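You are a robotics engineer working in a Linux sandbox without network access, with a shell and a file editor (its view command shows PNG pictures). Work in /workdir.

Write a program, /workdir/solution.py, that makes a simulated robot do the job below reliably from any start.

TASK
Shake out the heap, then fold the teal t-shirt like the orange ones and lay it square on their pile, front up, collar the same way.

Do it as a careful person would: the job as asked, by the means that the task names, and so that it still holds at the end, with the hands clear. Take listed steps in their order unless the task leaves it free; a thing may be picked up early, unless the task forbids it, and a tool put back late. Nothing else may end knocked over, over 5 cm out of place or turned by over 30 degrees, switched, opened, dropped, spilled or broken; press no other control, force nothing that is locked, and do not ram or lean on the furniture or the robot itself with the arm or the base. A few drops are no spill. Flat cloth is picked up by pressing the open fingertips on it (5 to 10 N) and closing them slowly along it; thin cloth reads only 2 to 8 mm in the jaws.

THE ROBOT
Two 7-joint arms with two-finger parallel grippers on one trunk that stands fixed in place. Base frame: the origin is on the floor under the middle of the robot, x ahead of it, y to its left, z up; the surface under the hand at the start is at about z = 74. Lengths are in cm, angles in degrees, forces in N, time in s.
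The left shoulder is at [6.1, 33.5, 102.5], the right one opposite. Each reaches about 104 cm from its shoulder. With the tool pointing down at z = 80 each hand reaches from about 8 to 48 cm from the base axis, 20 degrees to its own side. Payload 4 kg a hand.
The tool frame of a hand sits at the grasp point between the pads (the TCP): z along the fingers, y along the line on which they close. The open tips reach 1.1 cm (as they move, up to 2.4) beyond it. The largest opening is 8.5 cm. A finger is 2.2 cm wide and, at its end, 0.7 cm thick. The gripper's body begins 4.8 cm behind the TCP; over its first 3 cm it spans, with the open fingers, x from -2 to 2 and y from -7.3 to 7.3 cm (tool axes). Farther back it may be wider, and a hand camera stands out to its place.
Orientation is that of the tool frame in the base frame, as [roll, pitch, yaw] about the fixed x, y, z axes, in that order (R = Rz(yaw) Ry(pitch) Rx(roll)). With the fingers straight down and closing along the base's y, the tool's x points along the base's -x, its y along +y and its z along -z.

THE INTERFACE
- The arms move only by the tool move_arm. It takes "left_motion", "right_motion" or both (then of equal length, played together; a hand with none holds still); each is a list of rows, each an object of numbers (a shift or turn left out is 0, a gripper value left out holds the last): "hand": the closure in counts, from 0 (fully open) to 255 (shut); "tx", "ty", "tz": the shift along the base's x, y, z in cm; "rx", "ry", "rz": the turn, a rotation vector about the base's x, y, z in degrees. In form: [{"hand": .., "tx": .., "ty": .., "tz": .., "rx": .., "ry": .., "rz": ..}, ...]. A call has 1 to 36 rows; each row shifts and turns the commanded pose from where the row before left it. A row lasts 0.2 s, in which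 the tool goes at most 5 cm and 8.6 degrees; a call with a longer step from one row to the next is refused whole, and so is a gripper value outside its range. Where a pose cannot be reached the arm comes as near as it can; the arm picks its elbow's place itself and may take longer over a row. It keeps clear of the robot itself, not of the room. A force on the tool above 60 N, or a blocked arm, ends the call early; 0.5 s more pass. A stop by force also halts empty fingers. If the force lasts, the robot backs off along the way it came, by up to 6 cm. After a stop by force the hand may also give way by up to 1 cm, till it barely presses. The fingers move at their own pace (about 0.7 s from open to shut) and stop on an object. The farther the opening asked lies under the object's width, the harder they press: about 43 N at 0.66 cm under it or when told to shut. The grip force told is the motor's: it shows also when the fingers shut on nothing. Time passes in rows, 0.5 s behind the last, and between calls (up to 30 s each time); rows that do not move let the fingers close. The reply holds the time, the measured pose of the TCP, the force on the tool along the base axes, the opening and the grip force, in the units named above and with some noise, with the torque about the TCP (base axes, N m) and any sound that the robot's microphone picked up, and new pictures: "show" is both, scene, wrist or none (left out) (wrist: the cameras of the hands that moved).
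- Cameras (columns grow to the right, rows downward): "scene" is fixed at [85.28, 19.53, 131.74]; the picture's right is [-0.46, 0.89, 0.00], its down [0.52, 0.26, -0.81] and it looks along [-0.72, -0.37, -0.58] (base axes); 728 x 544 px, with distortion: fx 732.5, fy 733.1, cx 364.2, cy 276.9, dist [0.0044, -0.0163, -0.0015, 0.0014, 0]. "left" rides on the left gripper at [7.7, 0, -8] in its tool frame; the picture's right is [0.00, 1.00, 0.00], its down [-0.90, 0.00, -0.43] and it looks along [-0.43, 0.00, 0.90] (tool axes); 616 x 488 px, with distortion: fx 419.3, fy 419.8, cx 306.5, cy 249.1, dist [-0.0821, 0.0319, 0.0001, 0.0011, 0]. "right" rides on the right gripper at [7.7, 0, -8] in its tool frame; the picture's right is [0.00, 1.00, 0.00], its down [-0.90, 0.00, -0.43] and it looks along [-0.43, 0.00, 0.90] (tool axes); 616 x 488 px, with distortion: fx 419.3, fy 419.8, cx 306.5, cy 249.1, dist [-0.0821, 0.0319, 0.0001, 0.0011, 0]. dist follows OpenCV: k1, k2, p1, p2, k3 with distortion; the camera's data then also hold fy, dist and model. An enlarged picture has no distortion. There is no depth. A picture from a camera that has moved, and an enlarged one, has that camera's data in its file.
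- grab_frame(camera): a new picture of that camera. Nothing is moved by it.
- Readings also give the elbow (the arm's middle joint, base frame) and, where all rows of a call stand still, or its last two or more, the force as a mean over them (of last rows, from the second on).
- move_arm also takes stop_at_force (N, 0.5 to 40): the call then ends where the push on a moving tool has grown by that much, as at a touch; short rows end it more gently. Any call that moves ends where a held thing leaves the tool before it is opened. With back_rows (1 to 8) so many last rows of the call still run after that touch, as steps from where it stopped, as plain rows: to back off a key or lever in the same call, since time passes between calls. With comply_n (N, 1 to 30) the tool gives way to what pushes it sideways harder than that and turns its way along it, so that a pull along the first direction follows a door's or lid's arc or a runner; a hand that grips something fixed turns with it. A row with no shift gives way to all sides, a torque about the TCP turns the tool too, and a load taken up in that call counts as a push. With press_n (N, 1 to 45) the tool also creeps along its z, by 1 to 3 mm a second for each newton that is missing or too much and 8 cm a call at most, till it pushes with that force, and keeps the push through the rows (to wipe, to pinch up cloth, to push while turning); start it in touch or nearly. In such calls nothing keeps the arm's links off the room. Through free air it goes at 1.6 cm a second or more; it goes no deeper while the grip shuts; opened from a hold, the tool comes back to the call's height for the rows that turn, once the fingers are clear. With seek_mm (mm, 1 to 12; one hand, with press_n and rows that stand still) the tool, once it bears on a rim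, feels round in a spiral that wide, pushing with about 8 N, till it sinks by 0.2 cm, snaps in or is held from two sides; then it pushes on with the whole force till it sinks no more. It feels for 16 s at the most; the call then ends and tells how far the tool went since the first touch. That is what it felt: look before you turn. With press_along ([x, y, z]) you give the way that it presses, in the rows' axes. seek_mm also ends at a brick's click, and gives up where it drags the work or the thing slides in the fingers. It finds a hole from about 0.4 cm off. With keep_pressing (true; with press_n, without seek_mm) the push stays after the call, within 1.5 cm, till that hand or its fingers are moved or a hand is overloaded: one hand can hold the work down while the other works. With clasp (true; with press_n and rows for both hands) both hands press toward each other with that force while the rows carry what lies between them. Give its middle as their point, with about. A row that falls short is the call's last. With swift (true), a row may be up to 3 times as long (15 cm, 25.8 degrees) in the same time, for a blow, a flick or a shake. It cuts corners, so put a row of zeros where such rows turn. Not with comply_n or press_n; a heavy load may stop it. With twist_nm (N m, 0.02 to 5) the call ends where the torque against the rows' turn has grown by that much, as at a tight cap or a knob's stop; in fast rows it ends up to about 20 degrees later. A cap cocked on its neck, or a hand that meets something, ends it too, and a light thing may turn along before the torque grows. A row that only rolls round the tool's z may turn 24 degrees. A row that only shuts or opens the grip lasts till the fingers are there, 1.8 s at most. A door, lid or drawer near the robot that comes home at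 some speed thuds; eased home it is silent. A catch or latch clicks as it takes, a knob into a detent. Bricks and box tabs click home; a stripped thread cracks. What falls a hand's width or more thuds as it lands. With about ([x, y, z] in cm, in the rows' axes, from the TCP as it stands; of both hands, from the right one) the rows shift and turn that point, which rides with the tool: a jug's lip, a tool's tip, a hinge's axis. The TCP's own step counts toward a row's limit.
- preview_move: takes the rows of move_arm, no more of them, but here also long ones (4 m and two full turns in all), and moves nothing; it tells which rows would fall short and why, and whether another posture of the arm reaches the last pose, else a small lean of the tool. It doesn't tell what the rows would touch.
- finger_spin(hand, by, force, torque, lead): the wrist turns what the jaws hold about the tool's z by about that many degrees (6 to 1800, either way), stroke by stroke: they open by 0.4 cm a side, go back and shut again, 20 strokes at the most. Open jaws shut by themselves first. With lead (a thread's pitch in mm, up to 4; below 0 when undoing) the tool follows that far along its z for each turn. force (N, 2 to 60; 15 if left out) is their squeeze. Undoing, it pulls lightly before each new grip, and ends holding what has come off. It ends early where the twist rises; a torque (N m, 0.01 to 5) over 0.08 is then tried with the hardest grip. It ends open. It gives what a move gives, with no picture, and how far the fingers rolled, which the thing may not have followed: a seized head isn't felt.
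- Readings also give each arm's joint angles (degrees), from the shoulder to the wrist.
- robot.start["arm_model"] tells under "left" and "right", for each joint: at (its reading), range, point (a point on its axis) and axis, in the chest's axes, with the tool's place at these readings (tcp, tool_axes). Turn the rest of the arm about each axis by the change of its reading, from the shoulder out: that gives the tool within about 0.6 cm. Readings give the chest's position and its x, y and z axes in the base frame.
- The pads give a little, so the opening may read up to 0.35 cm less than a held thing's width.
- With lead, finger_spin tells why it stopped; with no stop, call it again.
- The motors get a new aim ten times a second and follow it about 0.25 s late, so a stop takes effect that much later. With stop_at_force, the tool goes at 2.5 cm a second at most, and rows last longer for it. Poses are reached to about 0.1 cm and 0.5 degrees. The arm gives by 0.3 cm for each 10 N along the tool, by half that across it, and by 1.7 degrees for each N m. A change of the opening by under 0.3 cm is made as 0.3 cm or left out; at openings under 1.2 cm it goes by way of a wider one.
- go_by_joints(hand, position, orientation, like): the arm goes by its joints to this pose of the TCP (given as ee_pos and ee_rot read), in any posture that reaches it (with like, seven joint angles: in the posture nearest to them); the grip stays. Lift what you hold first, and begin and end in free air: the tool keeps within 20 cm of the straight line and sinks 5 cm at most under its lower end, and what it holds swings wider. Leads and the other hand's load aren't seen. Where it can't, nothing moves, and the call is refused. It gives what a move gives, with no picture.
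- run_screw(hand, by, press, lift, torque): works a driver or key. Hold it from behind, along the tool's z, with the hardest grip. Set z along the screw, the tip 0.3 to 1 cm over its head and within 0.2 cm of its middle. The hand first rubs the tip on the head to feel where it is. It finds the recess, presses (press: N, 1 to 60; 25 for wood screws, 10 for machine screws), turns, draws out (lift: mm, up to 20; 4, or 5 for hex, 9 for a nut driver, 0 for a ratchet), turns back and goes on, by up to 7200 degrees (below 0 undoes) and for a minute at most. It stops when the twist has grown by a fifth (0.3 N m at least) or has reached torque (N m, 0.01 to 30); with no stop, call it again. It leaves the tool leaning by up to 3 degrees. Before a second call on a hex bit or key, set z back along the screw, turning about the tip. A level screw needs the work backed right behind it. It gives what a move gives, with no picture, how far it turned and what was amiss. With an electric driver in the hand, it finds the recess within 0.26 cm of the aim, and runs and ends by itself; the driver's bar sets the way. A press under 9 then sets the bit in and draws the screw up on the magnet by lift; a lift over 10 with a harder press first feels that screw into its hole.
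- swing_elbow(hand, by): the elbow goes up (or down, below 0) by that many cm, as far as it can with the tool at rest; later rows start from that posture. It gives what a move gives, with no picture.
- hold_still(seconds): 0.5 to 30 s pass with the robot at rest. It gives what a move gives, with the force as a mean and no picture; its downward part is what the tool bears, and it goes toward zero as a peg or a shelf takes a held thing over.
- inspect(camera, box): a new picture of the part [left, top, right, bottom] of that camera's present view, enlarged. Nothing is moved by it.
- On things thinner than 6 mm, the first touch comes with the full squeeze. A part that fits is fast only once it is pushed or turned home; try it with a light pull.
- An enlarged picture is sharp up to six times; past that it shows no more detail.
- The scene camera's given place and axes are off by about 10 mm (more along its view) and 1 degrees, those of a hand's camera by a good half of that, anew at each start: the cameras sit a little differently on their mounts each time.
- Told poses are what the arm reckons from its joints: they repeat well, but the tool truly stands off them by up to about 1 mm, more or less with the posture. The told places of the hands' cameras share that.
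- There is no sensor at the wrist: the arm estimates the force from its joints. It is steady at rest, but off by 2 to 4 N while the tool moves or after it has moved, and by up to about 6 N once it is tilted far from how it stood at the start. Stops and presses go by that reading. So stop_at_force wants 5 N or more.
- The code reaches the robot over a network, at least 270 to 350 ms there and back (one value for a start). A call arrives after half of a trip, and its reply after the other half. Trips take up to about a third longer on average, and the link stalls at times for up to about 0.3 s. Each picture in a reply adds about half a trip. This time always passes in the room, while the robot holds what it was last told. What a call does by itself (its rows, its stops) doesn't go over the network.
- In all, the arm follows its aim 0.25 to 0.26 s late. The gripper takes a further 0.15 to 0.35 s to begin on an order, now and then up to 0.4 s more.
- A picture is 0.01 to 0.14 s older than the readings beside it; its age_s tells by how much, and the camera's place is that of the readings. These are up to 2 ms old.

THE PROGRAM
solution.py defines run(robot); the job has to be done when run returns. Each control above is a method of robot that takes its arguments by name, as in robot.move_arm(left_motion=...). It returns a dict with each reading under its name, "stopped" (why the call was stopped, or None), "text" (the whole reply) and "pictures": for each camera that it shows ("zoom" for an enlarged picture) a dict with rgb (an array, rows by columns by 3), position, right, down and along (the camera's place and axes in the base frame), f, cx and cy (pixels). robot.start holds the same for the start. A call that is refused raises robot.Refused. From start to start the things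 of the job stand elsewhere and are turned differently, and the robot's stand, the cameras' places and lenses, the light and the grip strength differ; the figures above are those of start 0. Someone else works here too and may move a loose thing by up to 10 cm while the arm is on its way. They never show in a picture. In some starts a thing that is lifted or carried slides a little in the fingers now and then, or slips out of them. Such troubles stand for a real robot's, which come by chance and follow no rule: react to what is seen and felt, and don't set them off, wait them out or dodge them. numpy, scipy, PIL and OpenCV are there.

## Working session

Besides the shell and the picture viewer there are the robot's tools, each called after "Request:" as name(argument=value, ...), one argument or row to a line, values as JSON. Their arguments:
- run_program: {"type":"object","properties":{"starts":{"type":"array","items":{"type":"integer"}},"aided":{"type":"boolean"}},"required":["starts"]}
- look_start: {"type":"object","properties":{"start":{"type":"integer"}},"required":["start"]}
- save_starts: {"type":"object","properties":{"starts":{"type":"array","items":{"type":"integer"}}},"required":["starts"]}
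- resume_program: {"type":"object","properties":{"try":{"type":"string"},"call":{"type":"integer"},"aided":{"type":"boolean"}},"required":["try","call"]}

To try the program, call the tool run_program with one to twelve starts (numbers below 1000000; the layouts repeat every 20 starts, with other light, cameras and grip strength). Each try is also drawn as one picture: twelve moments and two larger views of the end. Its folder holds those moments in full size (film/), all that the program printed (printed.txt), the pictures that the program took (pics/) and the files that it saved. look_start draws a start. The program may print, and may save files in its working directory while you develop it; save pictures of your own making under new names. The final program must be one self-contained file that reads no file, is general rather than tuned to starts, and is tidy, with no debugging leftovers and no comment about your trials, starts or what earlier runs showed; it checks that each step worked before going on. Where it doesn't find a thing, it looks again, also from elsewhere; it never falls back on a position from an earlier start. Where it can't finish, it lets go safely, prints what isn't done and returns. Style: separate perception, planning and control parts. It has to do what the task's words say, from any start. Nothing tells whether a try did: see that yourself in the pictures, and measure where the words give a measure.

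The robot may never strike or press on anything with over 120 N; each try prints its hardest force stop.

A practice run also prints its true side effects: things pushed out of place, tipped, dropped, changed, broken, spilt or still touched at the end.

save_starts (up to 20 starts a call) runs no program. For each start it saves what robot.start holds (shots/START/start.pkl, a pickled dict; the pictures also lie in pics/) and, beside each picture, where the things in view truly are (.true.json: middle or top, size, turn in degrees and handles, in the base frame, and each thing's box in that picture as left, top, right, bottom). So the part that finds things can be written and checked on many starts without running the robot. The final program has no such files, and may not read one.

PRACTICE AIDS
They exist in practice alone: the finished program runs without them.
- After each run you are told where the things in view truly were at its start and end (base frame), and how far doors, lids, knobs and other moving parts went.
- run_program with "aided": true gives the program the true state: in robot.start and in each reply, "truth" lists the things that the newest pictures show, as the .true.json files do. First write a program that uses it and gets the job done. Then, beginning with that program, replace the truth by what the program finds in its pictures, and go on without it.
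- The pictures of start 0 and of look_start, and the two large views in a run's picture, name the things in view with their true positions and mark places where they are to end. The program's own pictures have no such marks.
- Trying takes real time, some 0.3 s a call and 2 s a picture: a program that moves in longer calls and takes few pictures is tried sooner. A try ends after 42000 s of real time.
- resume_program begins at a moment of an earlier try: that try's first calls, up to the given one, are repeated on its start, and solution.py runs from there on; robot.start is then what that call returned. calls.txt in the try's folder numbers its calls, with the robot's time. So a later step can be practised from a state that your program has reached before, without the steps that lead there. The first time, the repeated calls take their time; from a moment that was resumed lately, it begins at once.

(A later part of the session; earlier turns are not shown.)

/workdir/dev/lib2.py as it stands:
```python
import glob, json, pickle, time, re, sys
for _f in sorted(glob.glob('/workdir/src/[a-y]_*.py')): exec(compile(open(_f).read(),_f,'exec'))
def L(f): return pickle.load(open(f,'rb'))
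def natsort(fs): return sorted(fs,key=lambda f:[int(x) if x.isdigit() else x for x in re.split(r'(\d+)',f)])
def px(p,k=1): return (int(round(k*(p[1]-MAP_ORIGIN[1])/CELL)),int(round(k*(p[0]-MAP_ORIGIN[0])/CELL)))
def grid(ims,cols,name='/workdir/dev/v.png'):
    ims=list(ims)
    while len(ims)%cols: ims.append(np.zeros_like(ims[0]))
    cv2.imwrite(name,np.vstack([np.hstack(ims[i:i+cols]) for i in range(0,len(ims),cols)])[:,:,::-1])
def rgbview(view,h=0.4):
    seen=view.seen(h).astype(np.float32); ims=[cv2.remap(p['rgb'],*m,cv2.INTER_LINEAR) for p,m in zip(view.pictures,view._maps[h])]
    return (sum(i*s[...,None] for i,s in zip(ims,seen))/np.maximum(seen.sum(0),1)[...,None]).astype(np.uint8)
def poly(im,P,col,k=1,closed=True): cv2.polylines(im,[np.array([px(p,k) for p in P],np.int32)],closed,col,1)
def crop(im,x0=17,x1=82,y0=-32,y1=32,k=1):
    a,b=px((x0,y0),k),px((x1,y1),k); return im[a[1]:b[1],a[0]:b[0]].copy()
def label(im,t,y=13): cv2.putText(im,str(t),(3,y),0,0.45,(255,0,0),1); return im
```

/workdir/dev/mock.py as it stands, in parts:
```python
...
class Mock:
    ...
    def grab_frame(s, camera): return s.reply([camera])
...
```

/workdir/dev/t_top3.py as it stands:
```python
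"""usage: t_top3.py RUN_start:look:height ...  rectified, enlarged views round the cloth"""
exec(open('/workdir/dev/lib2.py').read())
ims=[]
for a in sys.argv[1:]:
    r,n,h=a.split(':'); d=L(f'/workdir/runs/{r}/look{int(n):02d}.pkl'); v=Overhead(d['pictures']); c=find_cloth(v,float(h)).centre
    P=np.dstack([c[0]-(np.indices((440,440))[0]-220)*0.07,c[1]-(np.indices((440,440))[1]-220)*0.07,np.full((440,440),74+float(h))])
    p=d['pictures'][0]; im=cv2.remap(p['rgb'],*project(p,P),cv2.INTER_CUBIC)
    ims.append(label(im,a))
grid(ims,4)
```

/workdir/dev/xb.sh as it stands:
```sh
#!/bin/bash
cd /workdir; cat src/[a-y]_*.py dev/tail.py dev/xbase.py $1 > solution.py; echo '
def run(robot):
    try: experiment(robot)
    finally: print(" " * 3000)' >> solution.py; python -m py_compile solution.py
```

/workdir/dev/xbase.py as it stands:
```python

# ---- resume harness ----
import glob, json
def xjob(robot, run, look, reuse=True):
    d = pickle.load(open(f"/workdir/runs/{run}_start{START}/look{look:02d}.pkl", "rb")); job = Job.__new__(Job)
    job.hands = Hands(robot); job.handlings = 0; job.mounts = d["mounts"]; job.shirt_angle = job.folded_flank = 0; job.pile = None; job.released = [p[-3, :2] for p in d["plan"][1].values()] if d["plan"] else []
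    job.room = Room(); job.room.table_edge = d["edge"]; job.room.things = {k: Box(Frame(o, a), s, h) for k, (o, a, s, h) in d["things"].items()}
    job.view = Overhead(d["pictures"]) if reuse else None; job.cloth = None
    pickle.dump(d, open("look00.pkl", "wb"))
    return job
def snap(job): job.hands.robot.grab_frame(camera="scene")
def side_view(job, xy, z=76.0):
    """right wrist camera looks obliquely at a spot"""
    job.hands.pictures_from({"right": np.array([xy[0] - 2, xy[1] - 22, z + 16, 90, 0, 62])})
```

View /workdir/dev/v.png

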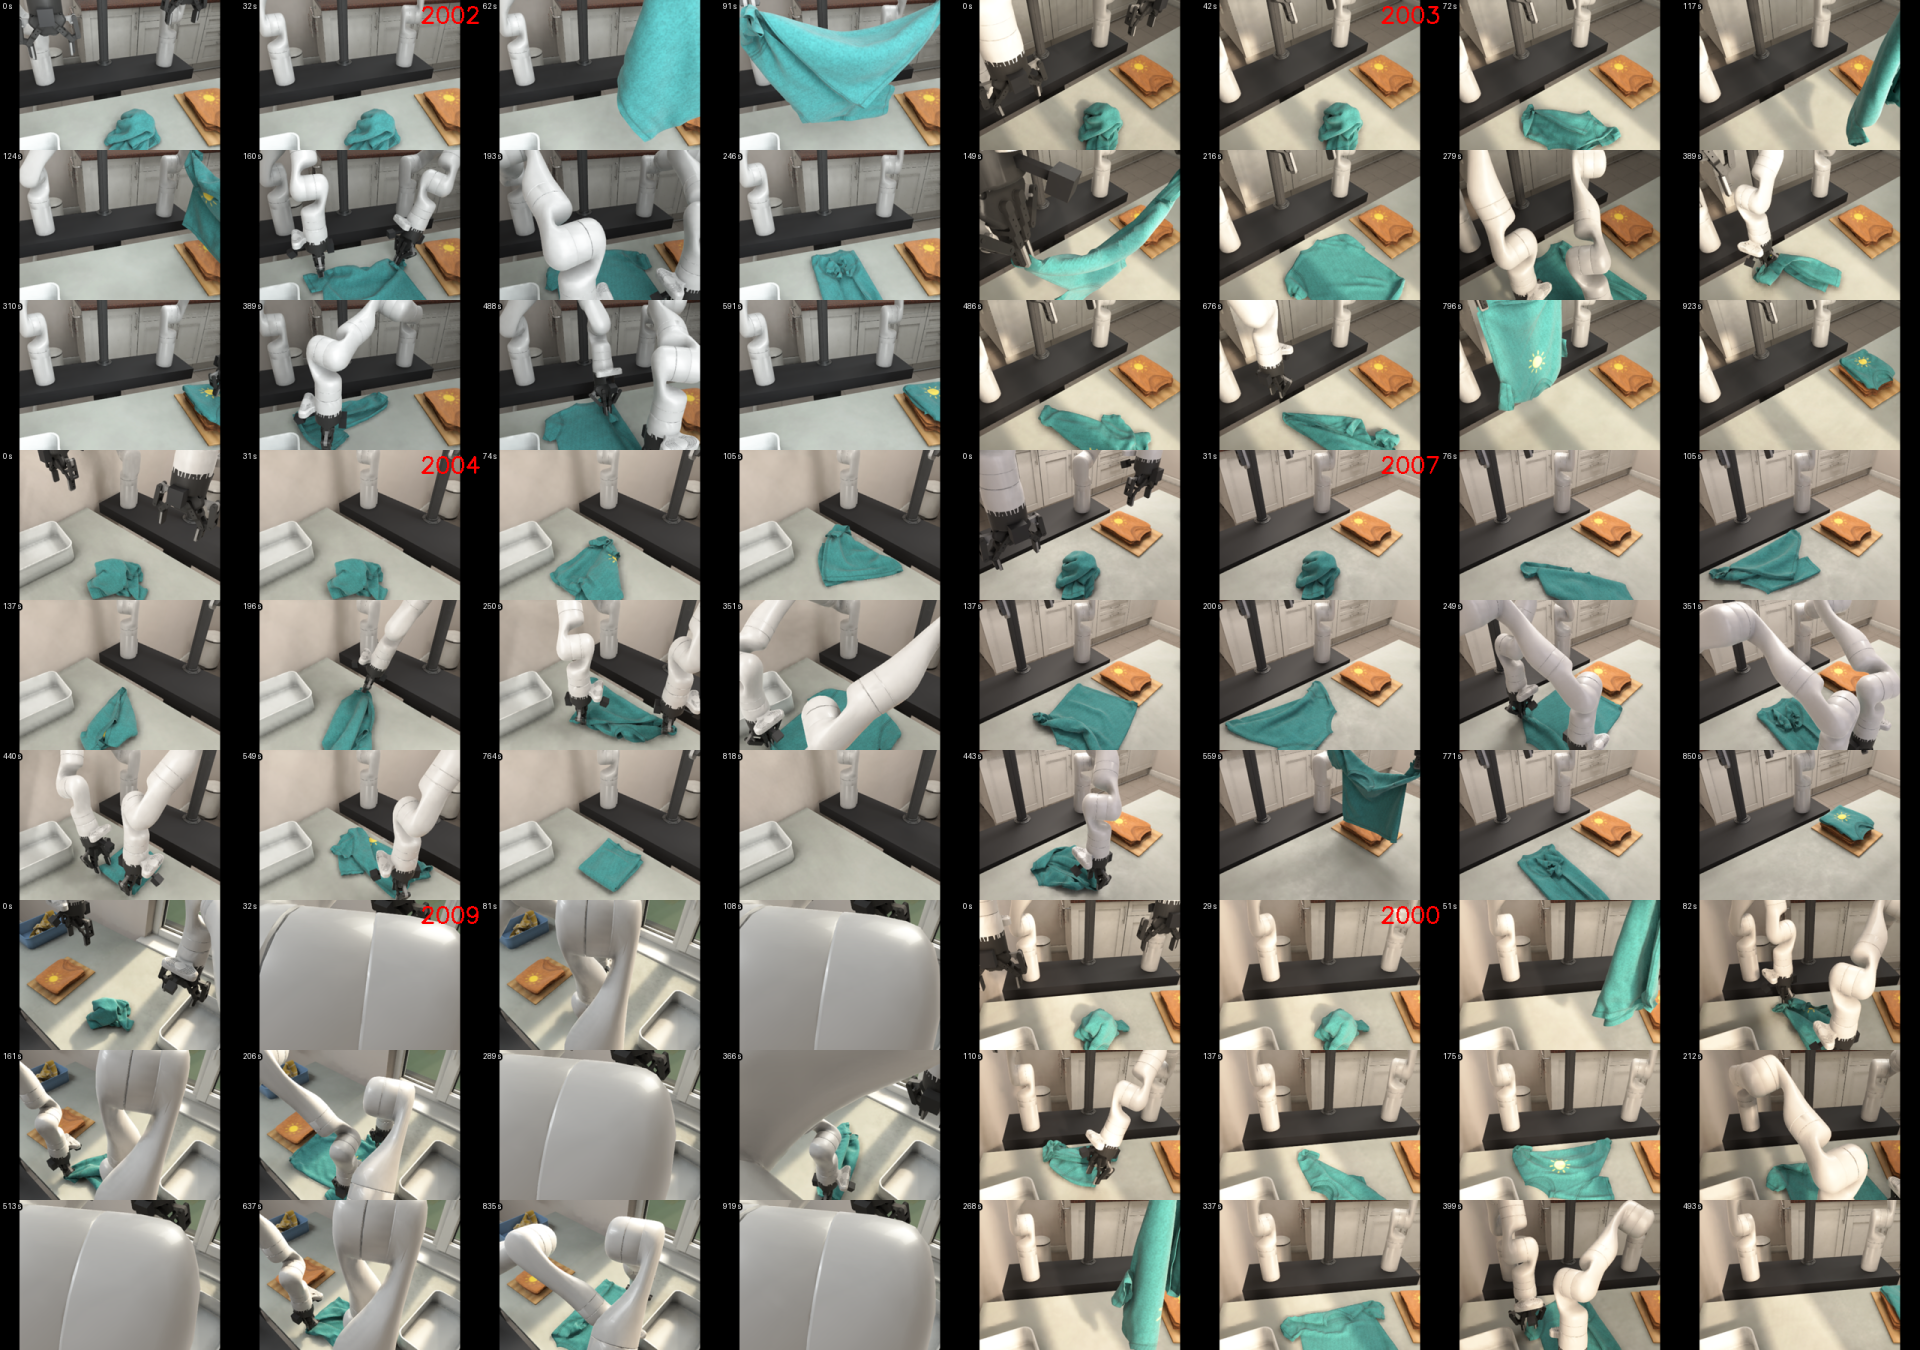

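```bash
cd /workdir; grep -n preview runs/032_start2003/calls.txt | sed -n 10,16p; sed -n 112,150p runs/032_start2003/calls.txt | awk '{printf "%s:%s:%s ", $1,$2,substr($4,1,4)}'; echo; for s in 2002 2004 2005 2007 2009; do echo $s $(grep preview runs/032_start$s/calls.txt | awk '{print $1}' | tr '\n' ' '); done
cat > dev/x1.py <<'EOF'
def experiment(robot):
    s = robot.start
    print({k: v for k, v in s.items() if k not in ("pictures", "arm_model", "text", "truth")})
    pics = {}
    for cam in ("left", "right", "scene"):
        r = robot.grab_frame(camera=cam); pics[cam] = r["pictures"][cam]; print(cam, r.get("truth"))
    pickle.dump(dict(pictures=[pics["left"]], all=pics, truth=r.get("truth"), plan=None, state={k: v for k, v in s.items() if k != "pictures"}), open("look01.pkl", "wb"))
EOF
dev/xb.sh dev/x1.py
```

```text
93:93 298.9 s preview_move
103:103 324.2 s preview_move
118:118 365.1 s preview_move
129:129 399.1 s preview_move
139:139 431.5 s preview_move
146:146 454.1 s preview_move
147:147 454.5 s preview_move
112:350.1:go_b 113:352.3:move 114:356.4:move 115:358.4:move 116:360.0:move 117:362.2:move 118:365.1:prev 119:368.1:move 120:371.0:move 121:375.3:move 122:379.2:move 123:383.2:move 124:388.5:move 125:390.1:move 126:391.9:move 127:395.5:move 128:398.5:go_b 129:399.1:prev 130:403.9:move 131:410.1:move 132:413.7:move 133:417.4:move 134:421.6:move 135:423.2:move 136:425.1:move 137:428.1:move 138:430.6:go_b 139:431.5:prev 140:437.2:move 141:441.1:move 142:445.2:move 143:448.0:move 144:450.9:move 145:453.6:go_b 146:454.1:prev 147:454.5:prev 148:460.9:move 149:463.1:move 150:467.0:move 
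2002 10 21 31 40 50 58 66 73 83 98 109 119 129 139 147 154 161 170
2004 11 22 32 41 52 62 72 81 91 100 108 115 123 133 148 159 168 178 188 196 206 214 221 228 238
2005 10 21 31 41 51 59 69 79 88 97 106 114 122 129 136 146 160 171 180 189 199 208 216 224 232 239 247 257 266 276 286 296 306 314 322 330 338 345 355 366 377 388 399 409 419 430 440 450 459 468 476 484 491 498 508
2007 11 22 32 41 51 62 70 80 88 95 103 113 124 135 146 152 158 168 177 187 196 205 215 223 230 238 248
2009 10 21 32 43 53 62 72 80 90 98 105 115 125 134 142 150 158 168 179 190 200 210 220 229 237 246 253 254 263 273
```

Request:
resume_program(
  try="032_start2003",
  call=117,
  aided=true,
)

```text
start 2003: the program ran to its end; ended at 364 s after 3 calls; force stops 0; side effects: none; picture: runs/033_start2003/film.png
truly, at the start (base frame, cm): teal t-shirt middle [48.8, -4.1, 77.2], its own corners (two of the hem, then the upper outer ends) [[40.9, -4.5, 74.1], [48.1, -3.7, 74.1], [53.7, -13.9, 74.1], [43.3, 3.6, 74.1]], the middle of its top edge [57.2, -6.3, 74.5], 21% lying open; folded orange t-shirt middle [41.2, 30.6, 78.0], turned -93.0 degrees; folded orange t-shirt middle [41.8, 31.2, 75.9], turned -96.0 degrees; laundry tub middle [66.2, -37.6, 78.2], turned -68.0 degrees; laundry board middle [41.8, 31.0, 74.4], turned -95.0 degrees
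truly, at the end (base frame, cm): teal t-shirt middle [40.0, 31.0, 80.3], its own corners (two of the hem, then the upper outer ends) [[49.5, 34.2, 79.8], [48.8, 26.4, 80.1], [44.5, 30.9, 79.6], [41.8, 36.1, 80.1]], the middle of its top edge [51.2, 29.8, 79.2], 28% lying open; folded orange t-shirt middle [41.2, 30.6, 78.0], turned -93.0 degrees; folded orange t-shirt middle [41.8, 31.2, 75.9], turned -96.0 degrees; laundry board middle [41.8, 31.0, 74.4], turned -95.0 degrees
```

```bash
cd /workdir; r=$(ls -d runs/*_start2003 | tail -1); echo $r; ls $r $r/pics; python dev/t_crease.py $(basename $r); cp dev/v.png dev/v1.png; cp dev/final_v1.py solution.py
```

```text
runs/033_start2003
runs/033_start2003:
calls.txt
film
film.png
look01.pkl
pics
printed.txt
solution.py

runs/033_start2003/pics:
152_left.json
152_left.png
152_right.json
152_right.png
153_left.json
153_left.png
154_right.json
154_right.png
155_scene.json
155_scene.png
003 0.029 0.063
```

View /workdir/dev/v1.png

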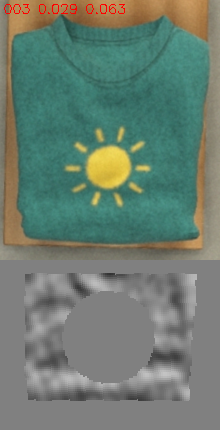

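```bash
cd /workdir; md5sum solution.py; python dev/t_top3.py 033_start2003:1:6.8 031_start213:14:6.8 024_start109:$(ls runs/024_start109/look*.pkl | wc -l):6.8 031_start205:19:6.8; cp dev/v.png dev/v1.png; dev/xb.sh dev/x1.py
```

```text
7650eefafdf0ae374b41e6967ce50118  solution.py
```

View /workdir/dev/v1.png

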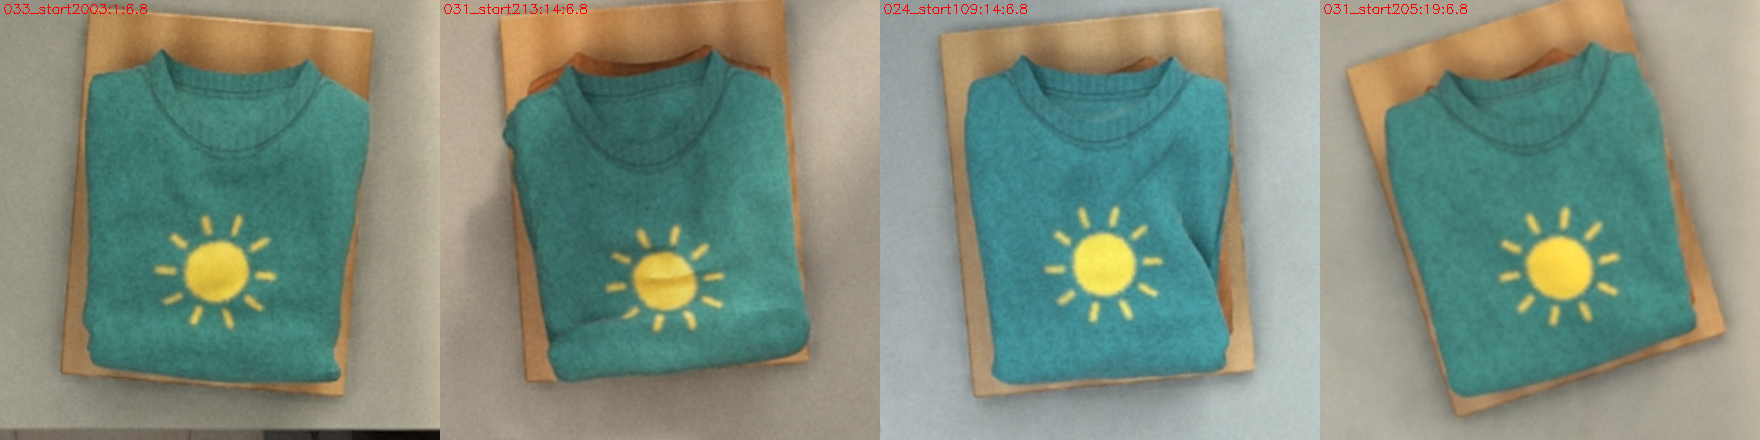

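Request:
resume_program(
  try="032_start2003",
  call=141,
  aided=true,
)

```text
start 2003: the program ran to its end; ended at 444 s after 3 calls; force stops 0; side effects: small tee is still touched; picture: runs/034_start2003/film.png
truly, at the start (base frame, cm): teal t-shirt middle [48.8, -4.1, 77.2], its own corners (two of the hem, then the upper outer ends) [[40.9, -4.5, 74.1], [48.1, -3.7, 74.1], [53.7, -13.9, 74.1], [43.3, 3.6, 74.1]], the middle of its top edge [57.2, -6.3, 74.5], 21% lying open; folded orange t-shirt middle [41.2, 30.6, 78.0], turned -93.0 degrees; folded orange t-shirt middle [41.8, 31.2, 75.9], turned -96.0 degrees; laundry tub middle [66.2, -37.6, 78.2], turned -68.0 degrees; laundry board middle [41.8, 31.0, 74.4], turned -95.0 degrees
truly, at the end (base frame, cm): teal t-shirt middle [34.8, -17.0, 74.9], its own corners (two of the hem, then the upper outer ends) [[30.5, 2.7, 78.4], [45.4, 1.2, 74.2], [43.9, -33.4, 74.0], [48.4, -22.5, 75.0]], the middle of its top edge [31.6, -29.7, 74.5], 51% lying open; laundry tub middle [66.2, -37.6, 78.2], turned -68.0 degrees
```

```bash
cd /workdir && cp dev/final_v1.py solution.py; r=$(ls -d runs/*_start2003 | tail -1); echo $r; cut -c1-1500 $r/printed.txt | head -5; python - <<EOF
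import pickle,cv2,numpy as np
d=pickle.load(open('$r/look01.pkl','rb'))
cv2.imwrite('/workdir/dev/v.png',np.hstack([cv2.resize(p['rgb'],(616,488)) for p in d['all'].values()])[:,:,::-1])
EOF
```

```text
runs/034_start2003
{'stopped': 'stopped in row 3 (right hand): the arm was blocked; the commanded pose is now the measured one', 'time': 441.1, 'left_ee_pos': [44.13, 30.96, 124.0], 'left_ee_rot': [179.9, -19.7, -0.1], 'left_contact_force': [0.7, 0.7, 0.0], 'left_mean force': [0.42, -0.44, 0.72], 'left_torque': [-0.06, 0.36, -0.07], 'left_gripper_width': 3.68, 'left_grasp_force': 0.1, 'left_joint angles': [19.2, -3.8, 13.5, 77.6, 2.7, 86.5, -5.1], 'left_elbow': [3.7, 34.39, 144.51], 'right_ee_pos': [43.87, -33.04, 77.29], 'right_ee_rot': [177.7, -20.2, 46.4], 'right_contact_force': [1.1, 2.5, 2.9], 'right_mean force': [-0.91, -0.94, 2.59], 'right_torque': [-0.13, -0.07, 0.0], 'right_gripper_width': 0.16, 'right_grasp_force': 43.5, 'right_joint angles': [-33.5, 38.5, -27.0, 132.8, -23.7, -0.6, 83.3], 'right_elbow': [27.31, -47.8, 135.59], "right joints allow a turn about the tool's z of": [360.0, -290.0], 'the right upper arm leant on something, up to 61 N': '', 'chest position': [0.03, 0.11, 102.46], 'chest axes': [[1.0, 0.0001, -0.0002], [-0.0001, 1.0, -0.0011], [0.0002, 0.0011, 1.0]], 'hardest press of base, trunk or arm so far': '60 N', 'stops so far': 1, 'stopped in row 3 (right hand)': 'the arm was blocked; the commanded pose is now the measured one'}
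left [{'name': 'teal t-shirt', 'centre': [34.8, -17.0, 74.9], 'corners': [[23.8, 3.1, 74.3], [27.9, -32.5, 74.9], [45.1, -33.5, 74.1], [46.5, 1.0, 74.3]], 'top_z': 78.4, 'own_corners': [[30.5, 2.7, 78.4], [45.4, 1.2, 74.2], [43.9, -33.5, 74.0], [48.4, -22.5, 74.9]], 'lies_open': 0.51, 'neck': [31.6, -29.7, 74.5]}, {'name': 'laundry tub', 'centre': [66.2, -37.6, 78.2], 'size': [20.0, 32.0, 8.5], 'yaw': -68.0, 'tilt': 0, 'foot_top_z': [74.0, 82.5]}]
right [{'name': 'teal t-shirt', 'centre': [34.8, -17.0, 74.9], 'corners': [[23.8, 3.1, 74.3], [27.9, -32.5, 74.9], [45.1, -33.4, 74.2], [46.5, 1.0, 74.3]], 'top_z': 78.4, 'own_corners': [[30.5, 2.7, 78.4], [45.4, 1.2, 74.2], [43.9, -33.4, 74.0], [48.4, -22.5, 75.0]], 'lies_open': 0.51, 'neck': [31.6, -29.7, 74.5]}, {'name': 'laundry tub', 'centre': [66.2, -37.6, 78.2], 'size': [20.0, 32.0, 8.5], 'yaw': -68.0, 'tilt': 0, 'foot_top_z': [74.0, 82.5]}]
scene [{'name': 'teal t-shirt', 'centre': [34.8, -17.0, 74.9], 'corners': [[23.8, 3.1, 74.3], [27.9, -32.5, 74.9], [45.1, -33.4, 74.1], [46.5, 1.0, 74.3]], 'top_z': 78.4, 'own_corners': [[30.5, 2.7, 78.4], [45.4, 1.2, 74.2], [43.9, -33.4, 74.0], [48.4, -22.5, 75.0]], 'lies_open': 0.51, 'neck': [31.6, -29.7, 74.5]}, {'name': 'laundry tub', 'centre': [66.2, -37.6, 78.2], 'size': [20.0, 32.0, 8.5], 'yaw': -68.0, 'tilt': 0, 'foot_top_z': [74.0, 82.5]}]
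                                                                                                                                                                                                                                                                                                                                                                                                                                                                                                                                                                                                                                                                                                                                                                                                                                                                                                                                                                                                                                                                                                                                                                                                                                                                                                                                                                                                                                                                                                                                                            
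```

View /workdir/dev/v.png

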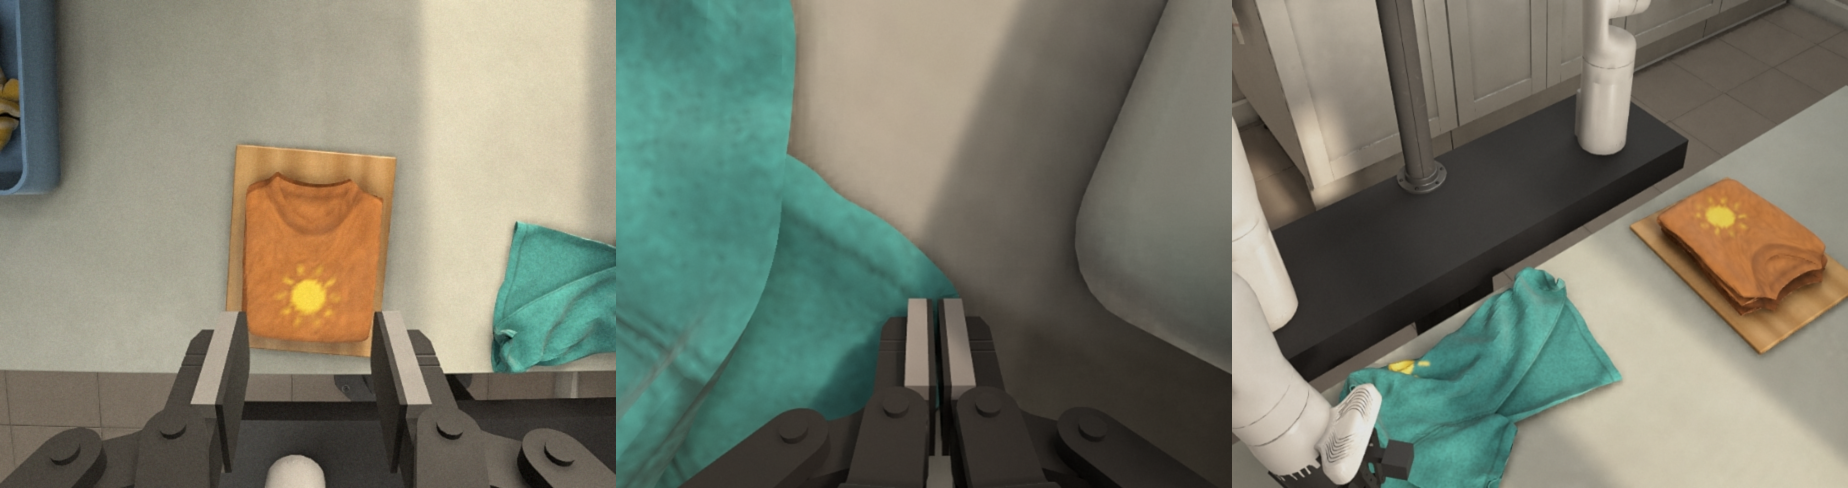

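```bash
cd /workdir && ls && ls src dev runs | head -150 && wc -l src/*
```

```text
__pycache__
dev
pics
runs
shots
solution.py
src
start0
dev:
allflow.sh
allflow.txt
base.py
build.sh
calib.py
common.py
e1.py
e2.py
e3.py
final_v1.py
finals.py
fix004.pkl
flow.py
k1.py
kin.py
layouts.py
lib.py
lib2.py
looks.py
m0.png
m1.png
m2.png
m3.png
mkset.py
mock.py
mont.py
mounts004.pkl
old
pics.py
seq.py
states.pkl
sumry.sh
t_arm.py
t_collar.py
t_colour.py
t_crease.py
t_elbow.py
t_fin2.py
t_final.py
t_fit.py
t_flank.py
t_flat.py
t_glare.py
t_glare2.py
t_glare3.py
t_hold.py
t_ik.py
t_ik2.py
t_lays.py
t_per.py
t_pile2.py
t_pinch.py
t_place.py
t_plan.py
t_post.py
t_reach.py
t_room.py
t_top.py
t_top2.py
t_top3.py
t_true.py
t_tub.py
t_zoom.py
tail.py
v.png
v1.png
variant.py
vis.py
why.py
x1.py
x2.py
xb.sh
xbase.py
xtest.py

runs:
002_start3
003_start3
003_start4
003_start6
004_start0
004_start1
004_start10
004_start11
004_start2
004_start3
004_start4
004_start5
004_start6
004_start7
004_start8
004_start9
005_start0
005_start1
005_start2
005_start3
006_start0
006_start1
006_start10
006_start11
006_start2
006_start3
006_start4
006_start5
006_start6
006_start7
006_start8
006_start9
007_start4
008_start4
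009_start4
010_start4
011_start4
012_start4
013_start16
013_start6
014_start0
014_start13
014_start16
014_start2
014_start7
014_start9
015_start1
015_start13
015_start2
015_start3
015_start4
015_start5
016_start2
017_start2
018_start2
019_start2
020_start2
021_start106
021_start108
021_start110
021_start111
021_start112
021_start114
022_start112
023_start112
024_start100
024_start101
024_start109
024_start115
024_start116
024_start117
024_start118
024_start119
   88 src/a_head.py
  582 src/b_perception.py
  248 src/c_arms.py
  190 src/d_handlings.py
  173 src/e_control.py
  242 src/f_task.py
 1523 total
```

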